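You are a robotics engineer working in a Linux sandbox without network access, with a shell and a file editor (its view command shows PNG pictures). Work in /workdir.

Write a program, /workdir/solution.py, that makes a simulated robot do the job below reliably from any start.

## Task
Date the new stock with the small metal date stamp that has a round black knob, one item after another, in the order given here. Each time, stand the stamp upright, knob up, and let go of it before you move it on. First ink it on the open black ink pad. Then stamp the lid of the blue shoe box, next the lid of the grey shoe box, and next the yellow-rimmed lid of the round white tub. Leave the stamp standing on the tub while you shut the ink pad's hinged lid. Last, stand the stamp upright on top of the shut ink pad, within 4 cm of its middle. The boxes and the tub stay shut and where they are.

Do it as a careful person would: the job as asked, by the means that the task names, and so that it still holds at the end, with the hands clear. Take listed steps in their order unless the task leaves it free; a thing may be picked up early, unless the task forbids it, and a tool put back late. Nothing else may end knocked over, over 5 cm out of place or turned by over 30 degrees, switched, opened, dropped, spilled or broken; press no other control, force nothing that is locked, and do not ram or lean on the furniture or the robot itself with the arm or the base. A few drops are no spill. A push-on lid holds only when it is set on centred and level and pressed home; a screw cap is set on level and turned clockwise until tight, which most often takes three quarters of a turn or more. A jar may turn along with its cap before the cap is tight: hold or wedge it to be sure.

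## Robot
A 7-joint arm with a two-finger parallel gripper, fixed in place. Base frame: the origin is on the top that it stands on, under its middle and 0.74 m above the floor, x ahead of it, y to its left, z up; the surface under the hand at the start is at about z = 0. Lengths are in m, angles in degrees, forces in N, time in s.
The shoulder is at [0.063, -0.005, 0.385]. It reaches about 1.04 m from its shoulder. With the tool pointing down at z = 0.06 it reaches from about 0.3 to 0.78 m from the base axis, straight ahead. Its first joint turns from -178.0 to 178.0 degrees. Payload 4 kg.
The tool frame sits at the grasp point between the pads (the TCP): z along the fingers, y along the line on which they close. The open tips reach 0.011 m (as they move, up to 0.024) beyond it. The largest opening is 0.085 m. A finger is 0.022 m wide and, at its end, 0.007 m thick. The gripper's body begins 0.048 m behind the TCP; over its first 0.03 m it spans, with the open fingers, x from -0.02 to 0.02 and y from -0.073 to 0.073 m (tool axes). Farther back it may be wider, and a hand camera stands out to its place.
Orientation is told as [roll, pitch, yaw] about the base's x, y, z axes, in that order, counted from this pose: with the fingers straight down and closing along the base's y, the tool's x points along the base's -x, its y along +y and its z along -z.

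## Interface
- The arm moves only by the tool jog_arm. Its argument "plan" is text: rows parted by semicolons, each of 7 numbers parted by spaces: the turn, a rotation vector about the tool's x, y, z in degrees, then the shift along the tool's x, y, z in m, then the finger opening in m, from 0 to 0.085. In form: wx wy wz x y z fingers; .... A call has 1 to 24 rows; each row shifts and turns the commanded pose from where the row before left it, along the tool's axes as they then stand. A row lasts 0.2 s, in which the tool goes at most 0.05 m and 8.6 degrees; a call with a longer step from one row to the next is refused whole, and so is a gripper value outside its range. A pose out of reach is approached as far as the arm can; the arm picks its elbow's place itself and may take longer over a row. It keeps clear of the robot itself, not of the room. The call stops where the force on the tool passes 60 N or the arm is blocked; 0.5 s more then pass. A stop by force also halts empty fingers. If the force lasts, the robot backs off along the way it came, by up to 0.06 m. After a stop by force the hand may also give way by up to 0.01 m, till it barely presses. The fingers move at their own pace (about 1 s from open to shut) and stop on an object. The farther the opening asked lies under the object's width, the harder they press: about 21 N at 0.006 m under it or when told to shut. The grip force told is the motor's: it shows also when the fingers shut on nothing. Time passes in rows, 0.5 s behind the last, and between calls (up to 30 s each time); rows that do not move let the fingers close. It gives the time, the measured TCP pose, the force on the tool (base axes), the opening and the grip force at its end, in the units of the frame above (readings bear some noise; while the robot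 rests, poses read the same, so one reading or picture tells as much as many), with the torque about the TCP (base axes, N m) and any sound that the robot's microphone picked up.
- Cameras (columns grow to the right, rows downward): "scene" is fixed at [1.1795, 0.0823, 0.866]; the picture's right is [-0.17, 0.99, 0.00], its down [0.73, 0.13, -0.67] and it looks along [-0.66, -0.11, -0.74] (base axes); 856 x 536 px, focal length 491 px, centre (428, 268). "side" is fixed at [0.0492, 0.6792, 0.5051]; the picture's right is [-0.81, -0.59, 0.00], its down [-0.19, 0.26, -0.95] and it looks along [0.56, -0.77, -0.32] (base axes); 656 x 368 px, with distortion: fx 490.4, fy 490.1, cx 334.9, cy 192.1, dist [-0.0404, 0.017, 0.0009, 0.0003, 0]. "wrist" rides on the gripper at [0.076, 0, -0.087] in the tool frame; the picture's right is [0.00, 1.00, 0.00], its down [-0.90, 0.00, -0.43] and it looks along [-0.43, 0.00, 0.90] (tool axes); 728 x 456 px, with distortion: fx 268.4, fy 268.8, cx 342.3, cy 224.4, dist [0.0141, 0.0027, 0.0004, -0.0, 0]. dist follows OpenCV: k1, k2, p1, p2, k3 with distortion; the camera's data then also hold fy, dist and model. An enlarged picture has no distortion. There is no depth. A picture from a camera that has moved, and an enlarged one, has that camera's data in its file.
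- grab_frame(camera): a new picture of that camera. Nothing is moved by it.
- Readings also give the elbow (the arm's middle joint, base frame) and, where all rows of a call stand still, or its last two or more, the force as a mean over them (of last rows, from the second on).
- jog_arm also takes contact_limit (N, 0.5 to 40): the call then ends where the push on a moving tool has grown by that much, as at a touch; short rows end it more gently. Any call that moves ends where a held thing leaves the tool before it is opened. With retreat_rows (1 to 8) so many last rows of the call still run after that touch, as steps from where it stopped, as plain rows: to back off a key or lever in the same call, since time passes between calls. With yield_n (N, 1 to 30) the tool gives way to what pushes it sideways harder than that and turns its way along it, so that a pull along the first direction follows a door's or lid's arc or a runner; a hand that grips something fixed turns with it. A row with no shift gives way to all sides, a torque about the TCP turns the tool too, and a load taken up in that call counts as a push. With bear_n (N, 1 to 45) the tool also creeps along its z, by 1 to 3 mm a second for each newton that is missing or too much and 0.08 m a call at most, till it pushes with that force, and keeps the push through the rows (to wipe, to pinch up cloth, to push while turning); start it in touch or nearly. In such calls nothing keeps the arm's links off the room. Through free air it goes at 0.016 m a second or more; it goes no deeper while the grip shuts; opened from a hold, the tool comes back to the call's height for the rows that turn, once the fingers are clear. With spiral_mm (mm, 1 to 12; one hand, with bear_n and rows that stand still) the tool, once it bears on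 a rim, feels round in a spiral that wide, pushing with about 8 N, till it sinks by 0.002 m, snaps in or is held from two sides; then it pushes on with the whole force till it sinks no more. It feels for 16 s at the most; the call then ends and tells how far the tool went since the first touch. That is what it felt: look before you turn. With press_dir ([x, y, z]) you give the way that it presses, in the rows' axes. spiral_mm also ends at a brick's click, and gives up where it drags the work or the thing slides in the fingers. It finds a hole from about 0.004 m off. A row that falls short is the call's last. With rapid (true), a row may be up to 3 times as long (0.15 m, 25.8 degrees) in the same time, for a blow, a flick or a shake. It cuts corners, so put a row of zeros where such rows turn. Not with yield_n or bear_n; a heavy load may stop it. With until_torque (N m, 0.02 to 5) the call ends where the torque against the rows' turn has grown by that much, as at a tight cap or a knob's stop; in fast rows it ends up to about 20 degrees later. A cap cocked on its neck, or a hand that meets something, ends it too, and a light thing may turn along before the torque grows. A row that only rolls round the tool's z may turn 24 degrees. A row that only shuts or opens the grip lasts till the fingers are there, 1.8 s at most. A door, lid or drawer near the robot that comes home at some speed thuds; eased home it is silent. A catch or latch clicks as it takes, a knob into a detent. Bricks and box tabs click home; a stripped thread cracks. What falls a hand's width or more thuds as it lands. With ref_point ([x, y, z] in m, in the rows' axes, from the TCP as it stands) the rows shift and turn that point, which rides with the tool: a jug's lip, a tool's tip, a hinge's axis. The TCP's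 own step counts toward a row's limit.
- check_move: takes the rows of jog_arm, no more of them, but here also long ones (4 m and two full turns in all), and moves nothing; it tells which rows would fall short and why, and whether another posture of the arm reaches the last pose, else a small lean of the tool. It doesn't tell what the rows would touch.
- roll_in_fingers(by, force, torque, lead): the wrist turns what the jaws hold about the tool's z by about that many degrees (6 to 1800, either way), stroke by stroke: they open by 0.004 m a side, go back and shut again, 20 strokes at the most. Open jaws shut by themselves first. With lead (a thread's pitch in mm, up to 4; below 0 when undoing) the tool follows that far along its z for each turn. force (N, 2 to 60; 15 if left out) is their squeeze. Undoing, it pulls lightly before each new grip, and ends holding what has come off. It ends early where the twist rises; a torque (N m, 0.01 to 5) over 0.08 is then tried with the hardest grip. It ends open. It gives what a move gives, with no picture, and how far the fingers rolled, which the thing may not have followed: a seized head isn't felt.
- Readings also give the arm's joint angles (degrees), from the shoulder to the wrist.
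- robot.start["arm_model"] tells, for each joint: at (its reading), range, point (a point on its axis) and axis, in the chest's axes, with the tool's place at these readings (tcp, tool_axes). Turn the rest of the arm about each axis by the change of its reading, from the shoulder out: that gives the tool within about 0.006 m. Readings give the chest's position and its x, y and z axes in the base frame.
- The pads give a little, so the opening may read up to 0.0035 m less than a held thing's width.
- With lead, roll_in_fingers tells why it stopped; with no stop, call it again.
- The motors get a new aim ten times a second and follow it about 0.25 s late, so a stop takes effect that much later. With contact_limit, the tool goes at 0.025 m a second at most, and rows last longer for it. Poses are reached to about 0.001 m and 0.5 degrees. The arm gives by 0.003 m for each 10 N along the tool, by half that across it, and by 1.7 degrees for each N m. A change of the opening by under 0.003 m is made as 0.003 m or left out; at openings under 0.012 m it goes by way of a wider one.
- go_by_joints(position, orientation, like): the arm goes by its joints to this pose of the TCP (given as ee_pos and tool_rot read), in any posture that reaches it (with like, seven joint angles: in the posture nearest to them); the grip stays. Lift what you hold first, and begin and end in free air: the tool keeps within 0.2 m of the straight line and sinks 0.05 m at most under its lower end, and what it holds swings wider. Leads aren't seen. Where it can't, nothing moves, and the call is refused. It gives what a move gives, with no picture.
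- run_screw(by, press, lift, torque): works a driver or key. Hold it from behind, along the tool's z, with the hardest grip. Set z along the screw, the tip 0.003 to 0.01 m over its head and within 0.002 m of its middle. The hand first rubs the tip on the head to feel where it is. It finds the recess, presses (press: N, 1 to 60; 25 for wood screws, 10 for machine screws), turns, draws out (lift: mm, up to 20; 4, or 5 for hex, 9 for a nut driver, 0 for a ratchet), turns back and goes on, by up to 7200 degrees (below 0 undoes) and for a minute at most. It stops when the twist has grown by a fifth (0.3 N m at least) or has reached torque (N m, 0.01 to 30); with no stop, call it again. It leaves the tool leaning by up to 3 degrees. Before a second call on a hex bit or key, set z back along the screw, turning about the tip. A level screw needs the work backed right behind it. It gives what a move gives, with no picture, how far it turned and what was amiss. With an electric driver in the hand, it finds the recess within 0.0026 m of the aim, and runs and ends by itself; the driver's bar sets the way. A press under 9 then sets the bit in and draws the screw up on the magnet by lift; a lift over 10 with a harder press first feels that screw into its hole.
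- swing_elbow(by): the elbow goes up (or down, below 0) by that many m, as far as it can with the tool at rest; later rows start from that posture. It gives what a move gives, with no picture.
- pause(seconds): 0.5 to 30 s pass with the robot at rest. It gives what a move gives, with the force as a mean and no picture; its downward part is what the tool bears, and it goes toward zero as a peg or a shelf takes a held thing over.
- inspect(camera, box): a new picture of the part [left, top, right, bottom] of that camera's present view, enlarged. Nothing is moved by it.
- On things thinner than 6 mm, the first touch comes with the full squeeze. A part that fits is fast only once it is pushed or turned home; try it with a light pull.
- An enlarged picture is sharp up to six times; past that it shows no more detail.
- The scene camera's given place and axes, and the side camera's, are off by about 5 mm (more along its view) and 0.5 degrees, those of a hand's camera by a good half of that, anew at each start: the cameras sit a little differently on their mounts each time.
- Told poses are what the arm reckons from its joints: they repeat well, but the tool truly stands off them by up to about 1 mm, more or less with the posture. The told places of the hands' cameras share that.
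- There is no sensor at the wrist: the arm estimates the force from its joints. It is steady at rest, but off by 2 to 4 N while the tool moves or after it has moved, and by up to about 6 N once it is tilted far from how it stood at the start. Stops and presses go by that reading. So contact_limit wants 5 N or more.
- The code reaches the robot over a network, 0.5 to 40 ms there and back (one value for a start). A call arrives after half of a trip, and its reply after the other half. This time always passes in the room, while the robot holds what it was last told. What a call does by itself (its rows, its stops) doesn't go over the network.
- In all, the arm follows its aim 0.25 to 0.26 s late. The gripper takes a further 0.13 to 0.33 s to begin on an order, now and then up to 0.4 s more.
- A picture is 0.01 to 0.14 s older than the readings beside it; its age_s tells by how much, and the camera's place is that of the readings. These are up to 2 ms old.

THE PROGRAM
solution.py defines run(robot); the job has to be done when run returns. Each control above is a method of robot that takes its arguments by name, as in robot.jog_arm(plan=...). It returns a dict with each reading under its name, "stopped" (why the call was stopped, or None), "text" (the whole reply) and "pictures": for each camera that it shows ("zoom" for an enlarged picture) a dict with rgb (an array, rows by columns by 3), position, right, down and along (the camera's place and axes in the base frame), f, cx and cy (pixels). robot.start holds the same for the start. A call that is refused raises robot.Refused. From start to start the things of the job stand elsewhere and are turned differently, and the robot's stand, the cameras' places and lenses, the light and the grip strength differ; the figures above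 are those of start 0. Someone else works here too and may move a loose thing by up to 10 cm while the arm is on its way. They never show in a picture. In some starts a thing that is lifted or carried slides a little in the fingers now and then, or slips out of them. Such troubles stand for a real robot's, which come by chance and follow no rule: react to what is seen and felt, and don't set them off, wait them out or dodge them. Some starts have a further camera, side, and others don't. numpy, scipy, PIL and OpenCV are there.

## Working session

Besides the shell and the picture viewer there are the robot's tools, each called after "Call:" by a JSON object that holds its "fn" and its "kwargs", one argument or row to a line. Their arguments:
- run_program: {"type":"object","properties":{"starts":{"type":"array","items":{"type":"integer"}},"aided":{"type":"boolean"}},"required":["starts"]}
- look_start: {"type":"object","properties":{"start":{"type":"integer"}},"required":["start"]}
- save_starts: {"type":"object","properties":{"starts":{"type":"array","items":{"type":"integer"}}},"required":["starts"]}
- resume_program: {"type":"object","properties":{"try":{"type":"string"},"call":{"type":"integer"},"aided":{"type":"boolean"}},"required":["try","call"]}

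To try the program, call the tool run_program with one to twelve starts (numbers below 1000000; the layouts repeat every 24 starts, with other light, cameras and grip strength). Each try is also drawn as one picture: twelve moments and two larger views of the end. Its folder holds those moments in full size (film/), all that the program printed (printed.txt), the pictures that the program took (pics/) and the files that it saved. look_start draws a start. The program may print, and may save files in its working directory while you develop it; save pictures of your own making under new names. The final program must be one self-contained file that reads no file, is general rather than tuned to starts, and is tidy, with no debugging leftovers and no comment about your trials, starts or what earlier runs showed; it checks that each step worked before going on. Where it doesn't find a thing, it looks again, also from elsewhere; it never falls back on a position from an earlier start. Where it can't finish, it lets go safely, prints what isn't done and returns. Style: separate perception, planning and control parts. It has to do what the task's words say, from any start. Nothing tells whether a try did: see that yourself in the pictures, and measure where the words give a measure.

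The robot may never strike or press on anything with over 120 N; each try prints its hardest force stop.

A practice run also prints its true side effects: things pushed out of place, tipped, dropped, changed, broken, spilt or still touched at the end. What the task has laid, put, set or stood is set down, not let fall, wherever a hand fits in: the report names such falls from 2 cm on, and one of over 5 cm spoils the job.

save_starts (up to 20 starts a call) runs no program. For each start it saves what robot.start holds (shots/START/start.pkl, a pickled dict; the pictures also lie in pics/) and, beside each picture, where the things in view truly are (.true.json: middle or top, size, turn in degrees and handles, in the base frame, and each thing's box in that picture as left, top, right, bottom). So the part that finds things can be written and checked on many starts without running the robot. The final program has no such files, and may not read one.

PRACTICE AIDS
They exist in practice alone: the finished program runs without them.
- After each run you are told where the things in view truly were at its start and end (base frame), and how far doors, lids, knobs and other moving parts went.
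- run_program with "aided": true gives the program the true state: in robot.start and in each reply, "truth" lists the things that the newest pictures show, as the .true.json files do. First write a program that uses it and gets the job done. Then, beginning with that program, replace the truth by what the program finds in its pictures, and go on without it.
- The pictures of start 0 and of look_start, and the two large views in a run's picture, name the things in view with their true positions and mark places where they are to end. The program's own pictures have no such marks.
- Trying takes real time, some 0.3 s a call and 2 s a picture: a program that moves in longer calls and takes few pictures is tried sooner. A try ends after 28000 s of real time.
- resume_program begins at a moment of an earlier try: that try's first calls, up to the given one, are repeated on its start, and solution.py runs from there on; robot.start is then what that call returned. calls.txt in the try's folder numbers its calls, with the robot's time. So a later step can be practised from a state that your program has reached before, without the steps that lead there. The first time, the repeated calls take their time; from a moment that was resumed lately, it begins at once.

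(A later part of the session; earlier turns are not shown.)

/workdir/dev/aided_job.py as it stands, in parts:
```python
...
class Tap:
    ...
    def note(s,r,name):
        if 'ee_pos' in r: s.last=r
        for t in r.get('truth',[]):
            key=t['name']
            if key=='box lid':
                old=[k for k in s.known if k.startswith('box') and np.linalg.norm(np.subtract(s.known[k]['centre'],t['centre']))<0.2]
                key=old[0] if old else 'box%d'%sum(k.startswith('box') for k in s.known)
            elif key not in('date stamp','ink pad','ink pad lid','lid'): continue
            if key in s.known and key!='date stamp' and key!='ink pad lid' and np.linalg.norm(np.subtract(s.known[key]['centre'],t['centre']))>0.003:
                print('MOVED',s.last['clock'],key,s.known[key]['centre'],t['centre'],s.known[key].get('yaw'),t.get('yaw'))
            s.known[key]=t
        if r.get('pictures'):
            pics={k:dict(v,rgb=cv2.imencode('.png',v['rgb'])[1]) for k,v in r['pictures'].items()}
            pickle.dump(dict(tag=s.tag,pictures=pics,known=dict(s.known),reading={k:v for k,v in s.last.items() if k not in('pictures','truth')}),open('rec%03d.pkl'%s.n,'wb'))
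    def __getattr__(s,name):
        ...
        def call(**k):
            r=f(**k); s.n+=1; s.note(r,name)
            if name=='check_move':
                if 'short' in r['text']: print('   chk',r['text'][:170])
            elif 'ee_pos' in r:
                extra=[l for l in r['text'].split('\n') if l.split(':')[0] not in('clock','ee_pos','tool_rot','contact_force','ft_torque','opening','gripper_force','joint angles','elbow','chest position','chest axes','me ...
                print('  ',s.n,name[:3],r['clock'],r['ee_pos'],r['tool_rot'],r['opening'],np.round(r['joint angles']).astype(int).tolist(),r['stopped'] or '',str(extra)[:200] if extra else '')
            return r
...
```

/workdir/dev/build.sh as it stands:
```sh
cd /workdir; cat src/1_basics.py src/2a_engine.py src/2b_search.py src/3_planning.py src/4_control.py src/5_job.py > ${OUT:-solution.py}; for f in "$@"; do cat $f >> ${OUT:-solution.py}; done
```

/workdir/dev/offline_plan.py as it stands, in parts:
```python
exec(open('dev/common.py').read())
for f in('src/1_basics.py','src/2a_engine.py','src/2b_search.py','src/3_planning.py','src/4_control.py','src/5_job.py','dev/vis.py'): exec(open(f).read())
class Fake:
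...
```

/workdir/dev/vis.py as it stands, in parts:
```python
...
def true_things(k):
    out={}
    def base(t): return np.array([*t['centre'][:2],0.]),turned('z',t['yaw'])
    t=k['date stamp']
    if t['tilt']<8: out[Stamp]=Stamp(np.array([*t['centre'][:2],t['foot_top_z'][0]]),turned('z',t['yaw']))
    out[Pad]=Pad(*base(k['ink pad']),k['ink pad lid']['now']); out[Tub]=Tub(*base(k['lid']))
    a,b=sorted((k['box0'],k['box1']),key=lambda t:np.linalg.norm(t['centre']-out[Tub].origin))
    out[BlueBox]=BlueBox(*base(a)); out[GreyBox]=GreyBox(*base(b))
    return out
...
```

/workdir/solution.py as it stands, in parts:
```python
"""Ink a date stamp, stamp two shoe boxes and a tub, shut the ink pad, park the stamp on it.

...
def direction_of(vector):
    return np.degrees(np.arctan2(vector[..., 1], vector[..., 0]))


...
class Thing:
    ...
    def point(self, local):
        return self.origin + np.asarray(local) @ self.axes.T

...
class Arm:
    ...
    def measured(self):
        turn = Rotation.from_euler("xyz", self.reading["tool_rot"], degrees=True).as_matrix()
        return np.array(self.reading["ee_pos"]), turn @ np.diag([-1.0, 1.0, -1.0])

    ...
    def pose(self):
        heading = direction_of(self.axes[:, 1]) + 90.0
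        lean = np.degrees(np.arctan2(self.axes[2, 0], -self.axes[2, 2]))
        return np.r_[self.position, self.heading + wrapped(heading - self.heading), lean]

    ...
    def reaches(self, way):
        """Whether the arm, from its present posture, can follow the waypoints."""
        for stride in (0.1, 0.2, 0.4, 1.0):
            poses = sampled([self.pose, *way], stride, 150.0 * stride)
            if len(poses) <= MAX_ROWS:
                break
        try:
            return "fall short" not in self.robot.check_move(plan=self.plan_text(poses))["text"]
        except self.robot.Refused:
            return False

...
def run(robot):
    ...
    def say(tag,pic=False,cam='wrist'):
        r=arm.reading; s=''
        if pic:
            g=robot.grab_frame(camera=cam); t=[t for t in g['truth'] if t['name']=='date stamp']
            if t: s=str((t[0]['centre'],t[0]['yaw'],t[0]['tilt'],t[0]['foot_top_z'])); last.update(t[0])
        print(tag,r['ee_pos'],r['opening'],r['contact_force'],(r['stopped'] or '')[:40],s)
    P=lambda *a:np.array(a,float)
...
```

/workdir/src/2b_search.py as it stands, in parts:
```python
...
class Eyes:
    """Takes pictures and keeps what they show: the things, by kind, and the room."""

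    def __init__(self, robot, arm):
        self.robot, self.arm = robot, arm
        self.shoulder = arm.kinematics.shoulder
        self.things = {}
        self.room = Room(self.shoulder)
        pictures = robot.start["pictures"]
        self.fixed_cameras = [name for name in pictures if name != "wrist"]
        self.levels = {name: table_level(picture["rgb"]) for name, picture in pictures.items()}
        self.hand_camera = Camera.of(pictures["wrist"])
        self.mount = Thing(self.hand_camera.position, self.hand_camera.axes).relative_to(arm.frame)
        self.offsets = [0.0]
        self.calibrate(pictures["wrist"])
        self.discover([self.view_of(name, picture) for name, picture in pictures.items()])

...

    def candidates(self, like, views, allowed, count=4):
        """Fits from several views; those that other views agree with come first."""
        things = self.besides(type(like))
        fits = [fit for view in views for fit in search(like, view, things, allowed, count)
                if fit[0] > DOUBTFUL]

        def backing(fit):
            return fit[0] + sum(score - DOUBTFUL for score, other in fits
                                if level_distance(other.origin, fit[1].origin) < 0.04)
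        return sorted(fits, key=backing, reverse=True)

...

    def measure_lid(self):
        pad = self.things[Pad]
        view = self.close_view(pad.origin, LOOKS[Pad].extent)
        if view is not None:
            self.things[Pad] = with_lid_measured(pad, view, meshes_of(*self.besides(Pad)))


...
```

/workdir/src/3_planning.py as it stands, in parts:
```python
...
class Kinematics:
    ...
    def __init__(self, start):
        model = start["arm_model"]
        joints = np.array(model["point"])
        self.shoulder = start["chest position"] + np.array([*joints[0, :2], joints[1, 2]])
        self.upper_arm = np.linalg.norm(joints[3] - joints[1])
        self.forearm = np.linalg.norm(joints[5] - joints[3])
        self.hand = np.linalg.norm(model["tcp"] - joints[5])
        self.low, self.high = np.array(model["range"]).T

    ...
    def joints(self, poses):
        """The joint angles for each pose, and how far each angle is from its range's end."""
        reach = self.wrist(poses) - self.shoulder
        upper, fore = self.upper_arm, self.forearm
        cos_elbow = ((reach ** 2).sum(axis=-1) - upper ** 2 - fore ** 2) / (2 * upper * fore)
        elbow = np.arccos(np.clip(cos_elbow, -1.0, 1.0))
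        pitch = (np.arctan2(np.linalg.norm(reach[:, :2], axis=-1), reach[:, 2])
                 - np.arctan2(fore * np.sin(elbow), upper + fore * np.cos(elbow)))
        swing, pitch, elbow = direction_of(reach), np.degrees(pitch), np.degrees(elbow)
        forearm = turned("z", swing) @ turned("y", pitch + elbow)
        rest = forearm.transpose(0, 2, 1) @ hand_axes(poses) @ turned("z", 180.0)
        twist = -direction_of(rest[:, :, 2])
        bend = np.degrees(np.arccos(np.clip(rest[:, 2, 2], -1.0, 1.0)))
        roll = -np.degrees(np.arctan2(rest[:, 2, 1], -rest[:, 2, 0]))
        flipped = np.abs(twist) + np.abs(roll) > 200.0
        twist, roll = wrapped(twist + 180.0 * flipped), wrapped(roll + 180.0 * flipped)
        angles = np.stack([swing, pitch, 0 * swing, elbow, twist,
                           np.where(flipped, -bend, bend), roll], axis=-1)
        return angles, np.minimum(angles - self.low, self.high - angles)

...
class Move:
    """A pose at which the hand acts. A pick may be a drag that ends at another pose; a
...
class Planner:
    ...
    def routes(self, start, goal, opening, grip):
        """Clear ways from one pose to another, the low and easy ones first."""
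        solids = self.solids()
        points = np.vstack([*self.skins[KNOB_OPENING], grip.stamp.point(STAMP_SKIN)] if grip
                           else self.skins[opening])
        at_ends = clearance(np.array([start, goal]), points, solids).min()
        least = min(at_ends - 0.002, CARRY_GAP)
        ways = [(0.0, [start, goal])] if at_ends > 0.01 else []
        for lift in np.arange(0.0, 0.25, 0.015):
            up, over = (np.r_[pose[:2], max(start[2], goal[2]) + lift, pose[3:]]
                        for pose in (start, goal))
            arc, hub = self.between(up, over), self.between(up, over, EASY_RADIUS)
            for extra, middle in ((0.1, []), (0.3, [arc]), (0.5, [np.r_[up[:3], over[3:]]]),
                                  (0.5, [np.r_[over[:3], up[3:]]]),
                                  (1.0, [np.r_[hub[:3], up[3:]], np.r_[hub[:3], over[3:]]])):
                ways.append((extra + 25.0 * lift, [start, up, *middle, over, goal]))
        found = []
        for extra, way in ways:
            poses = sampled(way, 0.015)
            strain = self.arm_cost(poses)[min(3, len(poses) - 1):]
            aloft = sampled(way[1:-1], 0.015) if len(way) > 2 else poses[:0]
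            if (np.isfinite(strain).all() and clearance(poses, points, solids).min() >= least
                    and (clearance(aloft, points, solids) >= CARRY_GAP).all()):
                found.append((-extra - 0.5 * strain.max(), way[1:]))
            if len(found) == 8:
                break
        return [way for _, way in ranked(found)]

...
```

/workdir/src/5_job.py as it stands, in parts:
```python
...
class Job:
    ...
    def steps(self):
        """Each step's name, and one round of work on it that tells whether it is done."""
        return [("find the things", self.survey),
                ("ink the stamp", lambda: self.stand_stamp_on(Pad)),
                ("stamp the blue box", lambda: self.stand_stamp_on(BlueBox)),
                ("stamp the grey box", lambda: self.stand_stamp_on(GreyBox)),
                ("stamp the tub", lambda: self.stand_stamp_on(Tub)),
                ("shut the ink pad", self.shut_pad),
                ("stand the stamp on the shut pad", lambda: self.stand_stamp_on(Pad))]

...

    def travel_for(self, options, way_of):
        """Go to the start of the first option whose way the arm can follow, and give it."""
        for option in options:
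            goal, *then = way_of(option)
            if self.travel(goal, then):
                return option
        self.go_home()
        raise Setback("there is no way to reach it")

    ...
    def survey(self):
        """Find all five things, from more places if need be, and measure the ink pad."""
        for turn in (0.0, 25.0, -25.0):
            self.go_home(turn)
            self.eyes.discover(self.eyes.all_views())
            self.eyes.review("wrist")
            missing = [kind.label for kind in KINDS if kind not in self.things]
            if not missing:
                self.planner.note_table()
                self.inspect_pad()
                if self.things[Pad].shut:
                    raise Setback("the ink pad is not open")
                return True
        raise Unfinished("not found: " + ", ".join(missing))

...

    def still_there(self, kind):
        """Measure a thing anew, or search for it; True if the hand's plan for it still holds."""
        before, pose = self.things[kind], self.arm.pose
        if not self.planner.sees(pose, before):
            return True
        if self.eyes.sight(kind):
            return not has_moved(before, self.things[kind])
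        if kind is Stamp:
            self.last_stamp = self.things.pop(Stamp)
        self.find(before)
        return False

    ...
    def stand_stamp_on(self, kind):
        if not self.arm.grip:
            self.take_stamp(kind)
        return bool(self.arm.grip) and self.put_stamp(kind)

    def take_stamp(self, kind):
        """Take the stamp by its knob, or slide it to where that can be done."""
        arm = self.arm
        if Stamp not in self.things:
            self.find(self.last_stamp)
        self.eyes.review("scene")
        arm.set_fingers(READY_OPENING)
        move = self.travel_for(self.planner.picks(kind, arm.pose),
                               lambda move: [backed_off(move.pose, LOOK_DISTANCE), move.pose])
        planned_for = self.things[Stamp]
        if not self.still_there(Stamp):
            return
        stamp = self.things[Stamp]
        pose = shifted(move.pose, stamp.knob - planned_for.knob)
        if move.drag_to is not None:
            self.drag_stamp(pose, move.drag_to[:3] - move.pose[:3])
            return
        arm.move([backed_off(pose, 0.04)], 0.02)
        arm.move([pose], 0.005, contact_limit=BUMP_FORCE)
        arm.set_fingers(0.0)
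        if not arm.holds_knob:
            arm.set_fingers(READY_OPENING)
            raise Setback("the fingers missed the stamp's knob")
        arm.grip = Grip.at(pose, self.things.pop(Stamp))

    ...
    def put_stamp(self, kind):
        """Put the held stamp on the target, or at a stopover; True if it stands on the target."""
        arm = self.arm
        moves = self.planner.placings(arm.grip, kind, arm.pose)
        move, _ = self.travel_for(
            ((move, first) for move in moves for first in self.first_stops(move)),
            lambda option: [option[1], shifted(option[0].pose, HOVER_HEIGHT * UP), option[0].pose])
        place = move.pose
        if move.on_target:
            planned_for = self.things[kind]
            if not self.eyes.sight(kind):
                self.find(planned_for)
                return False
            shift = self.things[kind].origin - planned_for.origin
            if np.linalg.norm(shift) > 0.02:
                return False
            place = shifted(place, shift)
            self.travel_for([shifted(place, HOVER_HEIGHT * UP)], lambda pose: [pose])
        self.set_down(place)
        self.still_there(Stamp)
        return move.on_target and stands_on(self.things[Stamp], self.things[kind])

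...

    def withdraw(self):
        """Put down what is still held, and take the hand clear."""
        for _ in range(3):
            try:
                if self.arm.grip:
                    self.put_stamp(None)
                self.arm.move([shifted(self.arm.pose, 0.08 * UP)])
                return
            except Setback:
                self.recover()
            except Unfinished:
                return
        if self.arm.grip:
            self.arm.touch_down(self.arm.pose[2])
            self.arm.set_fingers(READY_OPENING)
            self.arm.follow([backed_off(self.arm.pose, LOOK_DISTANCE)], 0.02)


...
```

```bash
cd /workdir; python - <<'EOF'
p='src/3_planning.py'; s=open(p).read()
s=s.replace("""(1.0, [np.r_[hub[:3], up[3:]], np.r_[hub[:3], over[3:]]])):""","""(1.0, [np.r_[hub[:3], pose[3], 0.0] for pose in (up, over)])):""")
open(p,'w').write(s)
EOF
export OMP_NUM_THREADS=1; python dev/offline_plan.py 1 2
cat > dev/tap.py <<'EOF'


import pickle, time
class Tap:
    """dev wrapper: logs calls and truth"""
    def __init__(s,robot):
        s.robot=robot; s.start=robot.start; s.Refused=robot.Refused; s.n=0; s.known={}; s.last=robot.start; s.f=open('log.txt','w'); s.t0=time.process_time(); s.pics=0
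        s.note(robot.start,'start')
    def log(s,*a): print(*a,file=s.f,flush=True)
    def note(s,r,name):
        if 'ee_pos' in r: s.last=r
        for t in r.get('truth',[]):
            key=t['name']
            if key=='box lid':
                old=[k for k in s.known if k.startswith('box') and np.linalg.norm(np.subtract(s.known[k]['centre'],t['centre']))<0.2]
                key=old[0] if old else 'box%d'%sum(k.startswith('box') for k in s.known)
            elif key not in('date stamp','ink pad','ink pad lid','lid'): continue
            if key in s.known and key!='date stamp' and key!='ink pad lid' and np.linalg.norm(np.subtract(s.known[key]['centre'],t['centre']))>0.003:
                for out in(print,s.log): out('MOVED',s.last['clock'],key,s.known[key]['centre'],t['centre'],s.known[key].get('yaw'),t.get('yaw'))
            s.known[key]=t
        if r.get('pictures'):
            s.pics+=1
            pics={k:dict(v,rgb=cv2.imencode('.jpg',v['rgb'],[1,97])[1]) for k,v in r['pictures'].items()}
            pickle.dump(dict(tag=name,pictures=pics,known=dict(s.known),reading={k:v for k,v in s.last.items() if k not in('pictures','truth')}),open('rec%03d.pkl'%s.n,'wb'))
    def __getattr__(s,name):
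        f=getattr(s.robot,name)
        def call(**k):
            try: r=f(**k)
            except s.Refused as e: s.log('   REFUSED',name,str(e)[:300]); raise
            s.n+=1; s.note(r,name)
            if name=='check_move':
                if 'short' in r['text']: s.log('  ',s.n,'chk',r['text'][:170])
            elif 'ee_pos' in r:
                extra=[l for l in r['text'].split('\n') if l.split(':')[0] not in('clock','ee_pos','tool_rot','contact_force','ft_torque','opening','gripper_force','joint angles','elbow','chest position','chest axes','mean force',"joints allow a turn about the tool's z of")]
                s.log('  ',s.n,name[:3],r['clock'],r['ee_pos'],r['tool_rot'],r['opening'],np.round(r['joint angles']).astype(int).tolist(),np.round(r['contact_force']).astype(int).tolist(),r['stopped'] or '',str(extra)[:260] if extra else '')
                if any(w in r['text'] for w in('leant','thud','blocked')): print('NOTE',s.n,r['clock'],str(extra)[:200])
            else: s.log('  ',s.n,name,k)
            return r
        return call
def brief(x,tap=None):
    if isinstance(x,Thing):
        out='%s(%s yaw %.0f'%(type(x).__name__,np.round(x.origin,3).tolist(),direction_of(x.axes[:,0]))
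        if isinstance(x,Stamp): out+=' tilt %.0f dir %.0f'%(x.tilt,direction_of(x.axes[:,2]))
        if isinstance(x,Pad): out+=' lid %.0f'%x.lid_angle
        keys={Stamp:['date stamp'],Pad:['ink pad'],Tub:['lid']}.get(type(x),['box0','box1'])
        ts=[tap.known[k] for k in keys if k in tap.known] if tap else []
        if ts:
            c=x.point([0,0,.0405]) if isinstance(x,Stamp) else x.origin
            t=min(ts,key=lambda t:np.linalg.norm(c[:2]-t['centre'][:2]))
            out+=' ERR %s tyaw %s'%(np.round((c-t['centre'])*1000)[:3 if isinstance(x,Stamp) else 2].astype(int).tolist(),t.get('yaw'))
            if isinstance(x,Stamp): out+=' ttilt %s'%t.get('tilt')
            if isinstance(x,Pad) and 'ink pad lid' in tap.known: out+=' tlid %s'%tap.known['ink pad lid']['now']
        return out+')'
    if isinstance(x,np.ndarray): return str(np.round(x,3).tolist()) if x.size<8 else 'array%s'%(x.shape,)
    if isinstance(x,(list,tuple)): return '['+', '.join(brief(y,tap) for y in x[:5])+']'
    if isinstance(x,float): return '%.3f'%x
    if isinstance(x,type): return x.__name__
    if isinstance(x,Move): return 'Move(%s %s %s)'%(brief(x.pose),brief(x.drag_to),x.on_target)
    if isinstance(x,(bool,int,str,type(None),np.bool_)): return str(x)
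    return '..'
_run=run
def run(robot):
    tap=Tap(robot); count={}
    def trace(cls,name,loud=False,after=None):
        f=getattr(cls,name)
        def g(self,*a,**k):
            count[name]=count.get(name,0)+1; head='%s(%s)'%(name,', '.join(brief(x) for x in a if not callable(x) or isinstance(x,type)))
            if loud: tap.log('>>',head)
            t=time.process_time()
            try: r=f(self,*a,**k)
            except (Setback,Unfinished) as e:
                tap.log('<<',name,'RAISED',repr(e))
                if not getattr(e,'told',0): print('SETBACK',tap.n,tap.last['clock'],name,e); e.told=1
                raise
            tap.log('<<',head if not loud else name,'->',brief(r,tap),after(self) if after else '','%.1fs'%(time.process_time()-t)); return r
        setattr(cls,name,g)
    allthings=lambda s:'\n      '+'\n      '.join(brief(t,tap) for t in s.things.values())
    for n in('take_stamp','put_stamp','drag_stamp','find','examine','recover','shut_pad','inspect_pad','go_home','set_down','withdraw'): trace(Job,n,True)
    for n in('still_there','travel_for'): trace(Job,n)
    for n in('measure','candidates','sight'): trace(Eyes,n)
    trace(Eyes,'discover',after=allthings); trace(Eyes,'review',after=allthings); trace(Eyes,'measure_lid',after=lambda s:brief(s.things[Pad],tap))
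    if 'extra_traces' in globals(): extra_traces(trace,tap)
    _run(tap)
    print('calls',tap.n,'pics',tap.pics,'clock',tap.last['clock'],'cpu %.0f'%(time.process_time()-tap.t0),{k:count.get(k,0) for k in('take_stamp','put_stamp','drag_stamp','find','shut_pad','go_home')})
EOF
bash dev/build.sh dev/tap.py; python -c "import ast;ast.parse(open('solution.py').read())"
```

```text
1 [5, 8, 2, 4, 14]  P[L-25 0>-50 o0 c0+0] B[L-35 -60>140 o0 c0+1] G[L25 -20>-50 o0 c1+0] T[L20 -50>-40 o0 c0+0] lid(-89,-10) P[L30 -40>50 o0 c0+0] J4 125 10s
```

Call:
{"fn": "run_program", "kwargs": {
  "starts": [0,1],
  "aided": true
}}

```text
start 0: the program ran to its end; ended at 160 s after 117 calls; force stops 0; side effects: none; picture: runs/007_start0/film.png
truly, at the start (base frame, m): date stamp middle [0.336, -0.033, 0.041], turned 72.0 degrees; ink pad middle [0.565, 0.048, 0.007], turned -113.0 degrees; box lid middle [0.82, -0.303, 0.102], turned 180.0 degrees; box lid middle [0.4, -0.303, 0.102], turned 180.0 degrees; lid middle [0.792, 0.167, 0.106], turned 119.0 degrees; ink pad lid middle [0.615, 0.027, 0.04], turned to 110.1 degrees (shut 0.0, open 180.0)
truly, at the end (base frame, m): date stamp middle [0.564, 0.047, 0.056], turned -41.0 degrees; ink pad middle [0.565, 0.048, 0.007], turned -113.0 degrees; box lid middle [0.82, -0.303, 0.102], turned 180.0 degrees; box lid middle [0.4, -0.303, 0.102], turned 180.0 degrees; lid middle [0.792, 0.167, 0.106], turned 119.0 degrees; ink pad lid middle [0.565, 0.048, 0.014], turned to -0.0 degrees (shut 0.0, open 180.0); soda crystals tub middle [0.792, 0.167, 0.054], turned 119.0 degrees; shoe box middle [0.4, -0.303, 0.058], turned 180.0 degrees
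truly, parts that move: ink pad lid turns from 0 (shut) to 180 (open) degrees: 110.1 at the start, -0 to 110.1 on the way, -0 at the end
NOTE 93 132.6 ['heard: thud', "stopped in row 11: the force on the tool changed by as much as was asked; the commanded pose now lies on the row's line, as far along as the tool got"]
calls 117 pics 34 clock 160.3 cpu 21 {'take_stamp': 5, 'put_stamp': 5, 'drag_stamp': 0, 'find': 0, 'shut_pad': 2, 'go_home': 1}

start 1: the program ran to its end; ended at 161 s after 121 calls; force stops 0; side effects: none; picture: runs/007_start1/film.png
truly, at the start (base frame, m): date stamp middle [0.367, -0.021, 0.041], turned 172.0 degrees; ink pad middle [0.459, 0.209, 0.007], turned 116.0 degrees; box lid middle [0.82, -0.277, 0.102], turned 180.0 degrees; box lid middle [0.4, -0.277, 0.102], turned 180.0 degrees; lid middle [0.677, -0.047, 0.106], turned 155.0 degrees; ink pad lid middle [0.41, 0.185, 0.04], turned to 110.1 degrees (shut 0.0, open 180.0); soda crystals tub middle [0.677, -0.047, 0.054], turned 155.0 degrees; shoe box middle [0.4, -0.277, 0.058], turned 180.0 degrees
truly, at the end (base frame, m): date stamp middle [0.461, 0.208, 0.056], turned 164.0 degrees; ink pad middle [0.459, 0.209, 0.007], turned 116.0 degrees; box lid middle [0.82, -0.277, 0.102], turned 180.0 degrees; box lid middle [0.4, -0.277, 0.102], turned 180.0 degrees; lid middle [0.677, -0.047, 0.106], turned 155.0 degrees; ink pad lid middle [0.459, 0.209, 0.014], turned to -0.0 degrees (shut 0.0, open 180.0); soda crystals tub middle [0.677, -0.047, 0.054], turned 155.0 degrees
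truly, parts that move: ink pad lid turns from 0 (shut) to 180 (open) degrees: 110.1 at the start, -0 to 110.1 on the way, -0 at the end
NOTE 97 132.6 ['heard: thud', "stopped in row 14: the force on the tool changed by as much as was asked; the commanded pose now lies on the row's line, as far along as the tool got"]
calls 121 pics 36 clock 160.6 cpu 22 {'take_stamp': 6, 'put_stamp': 5, 'drag_stamp': 0, 'find': 0, 'shut_pad': 2, 'go_home': 1}
```

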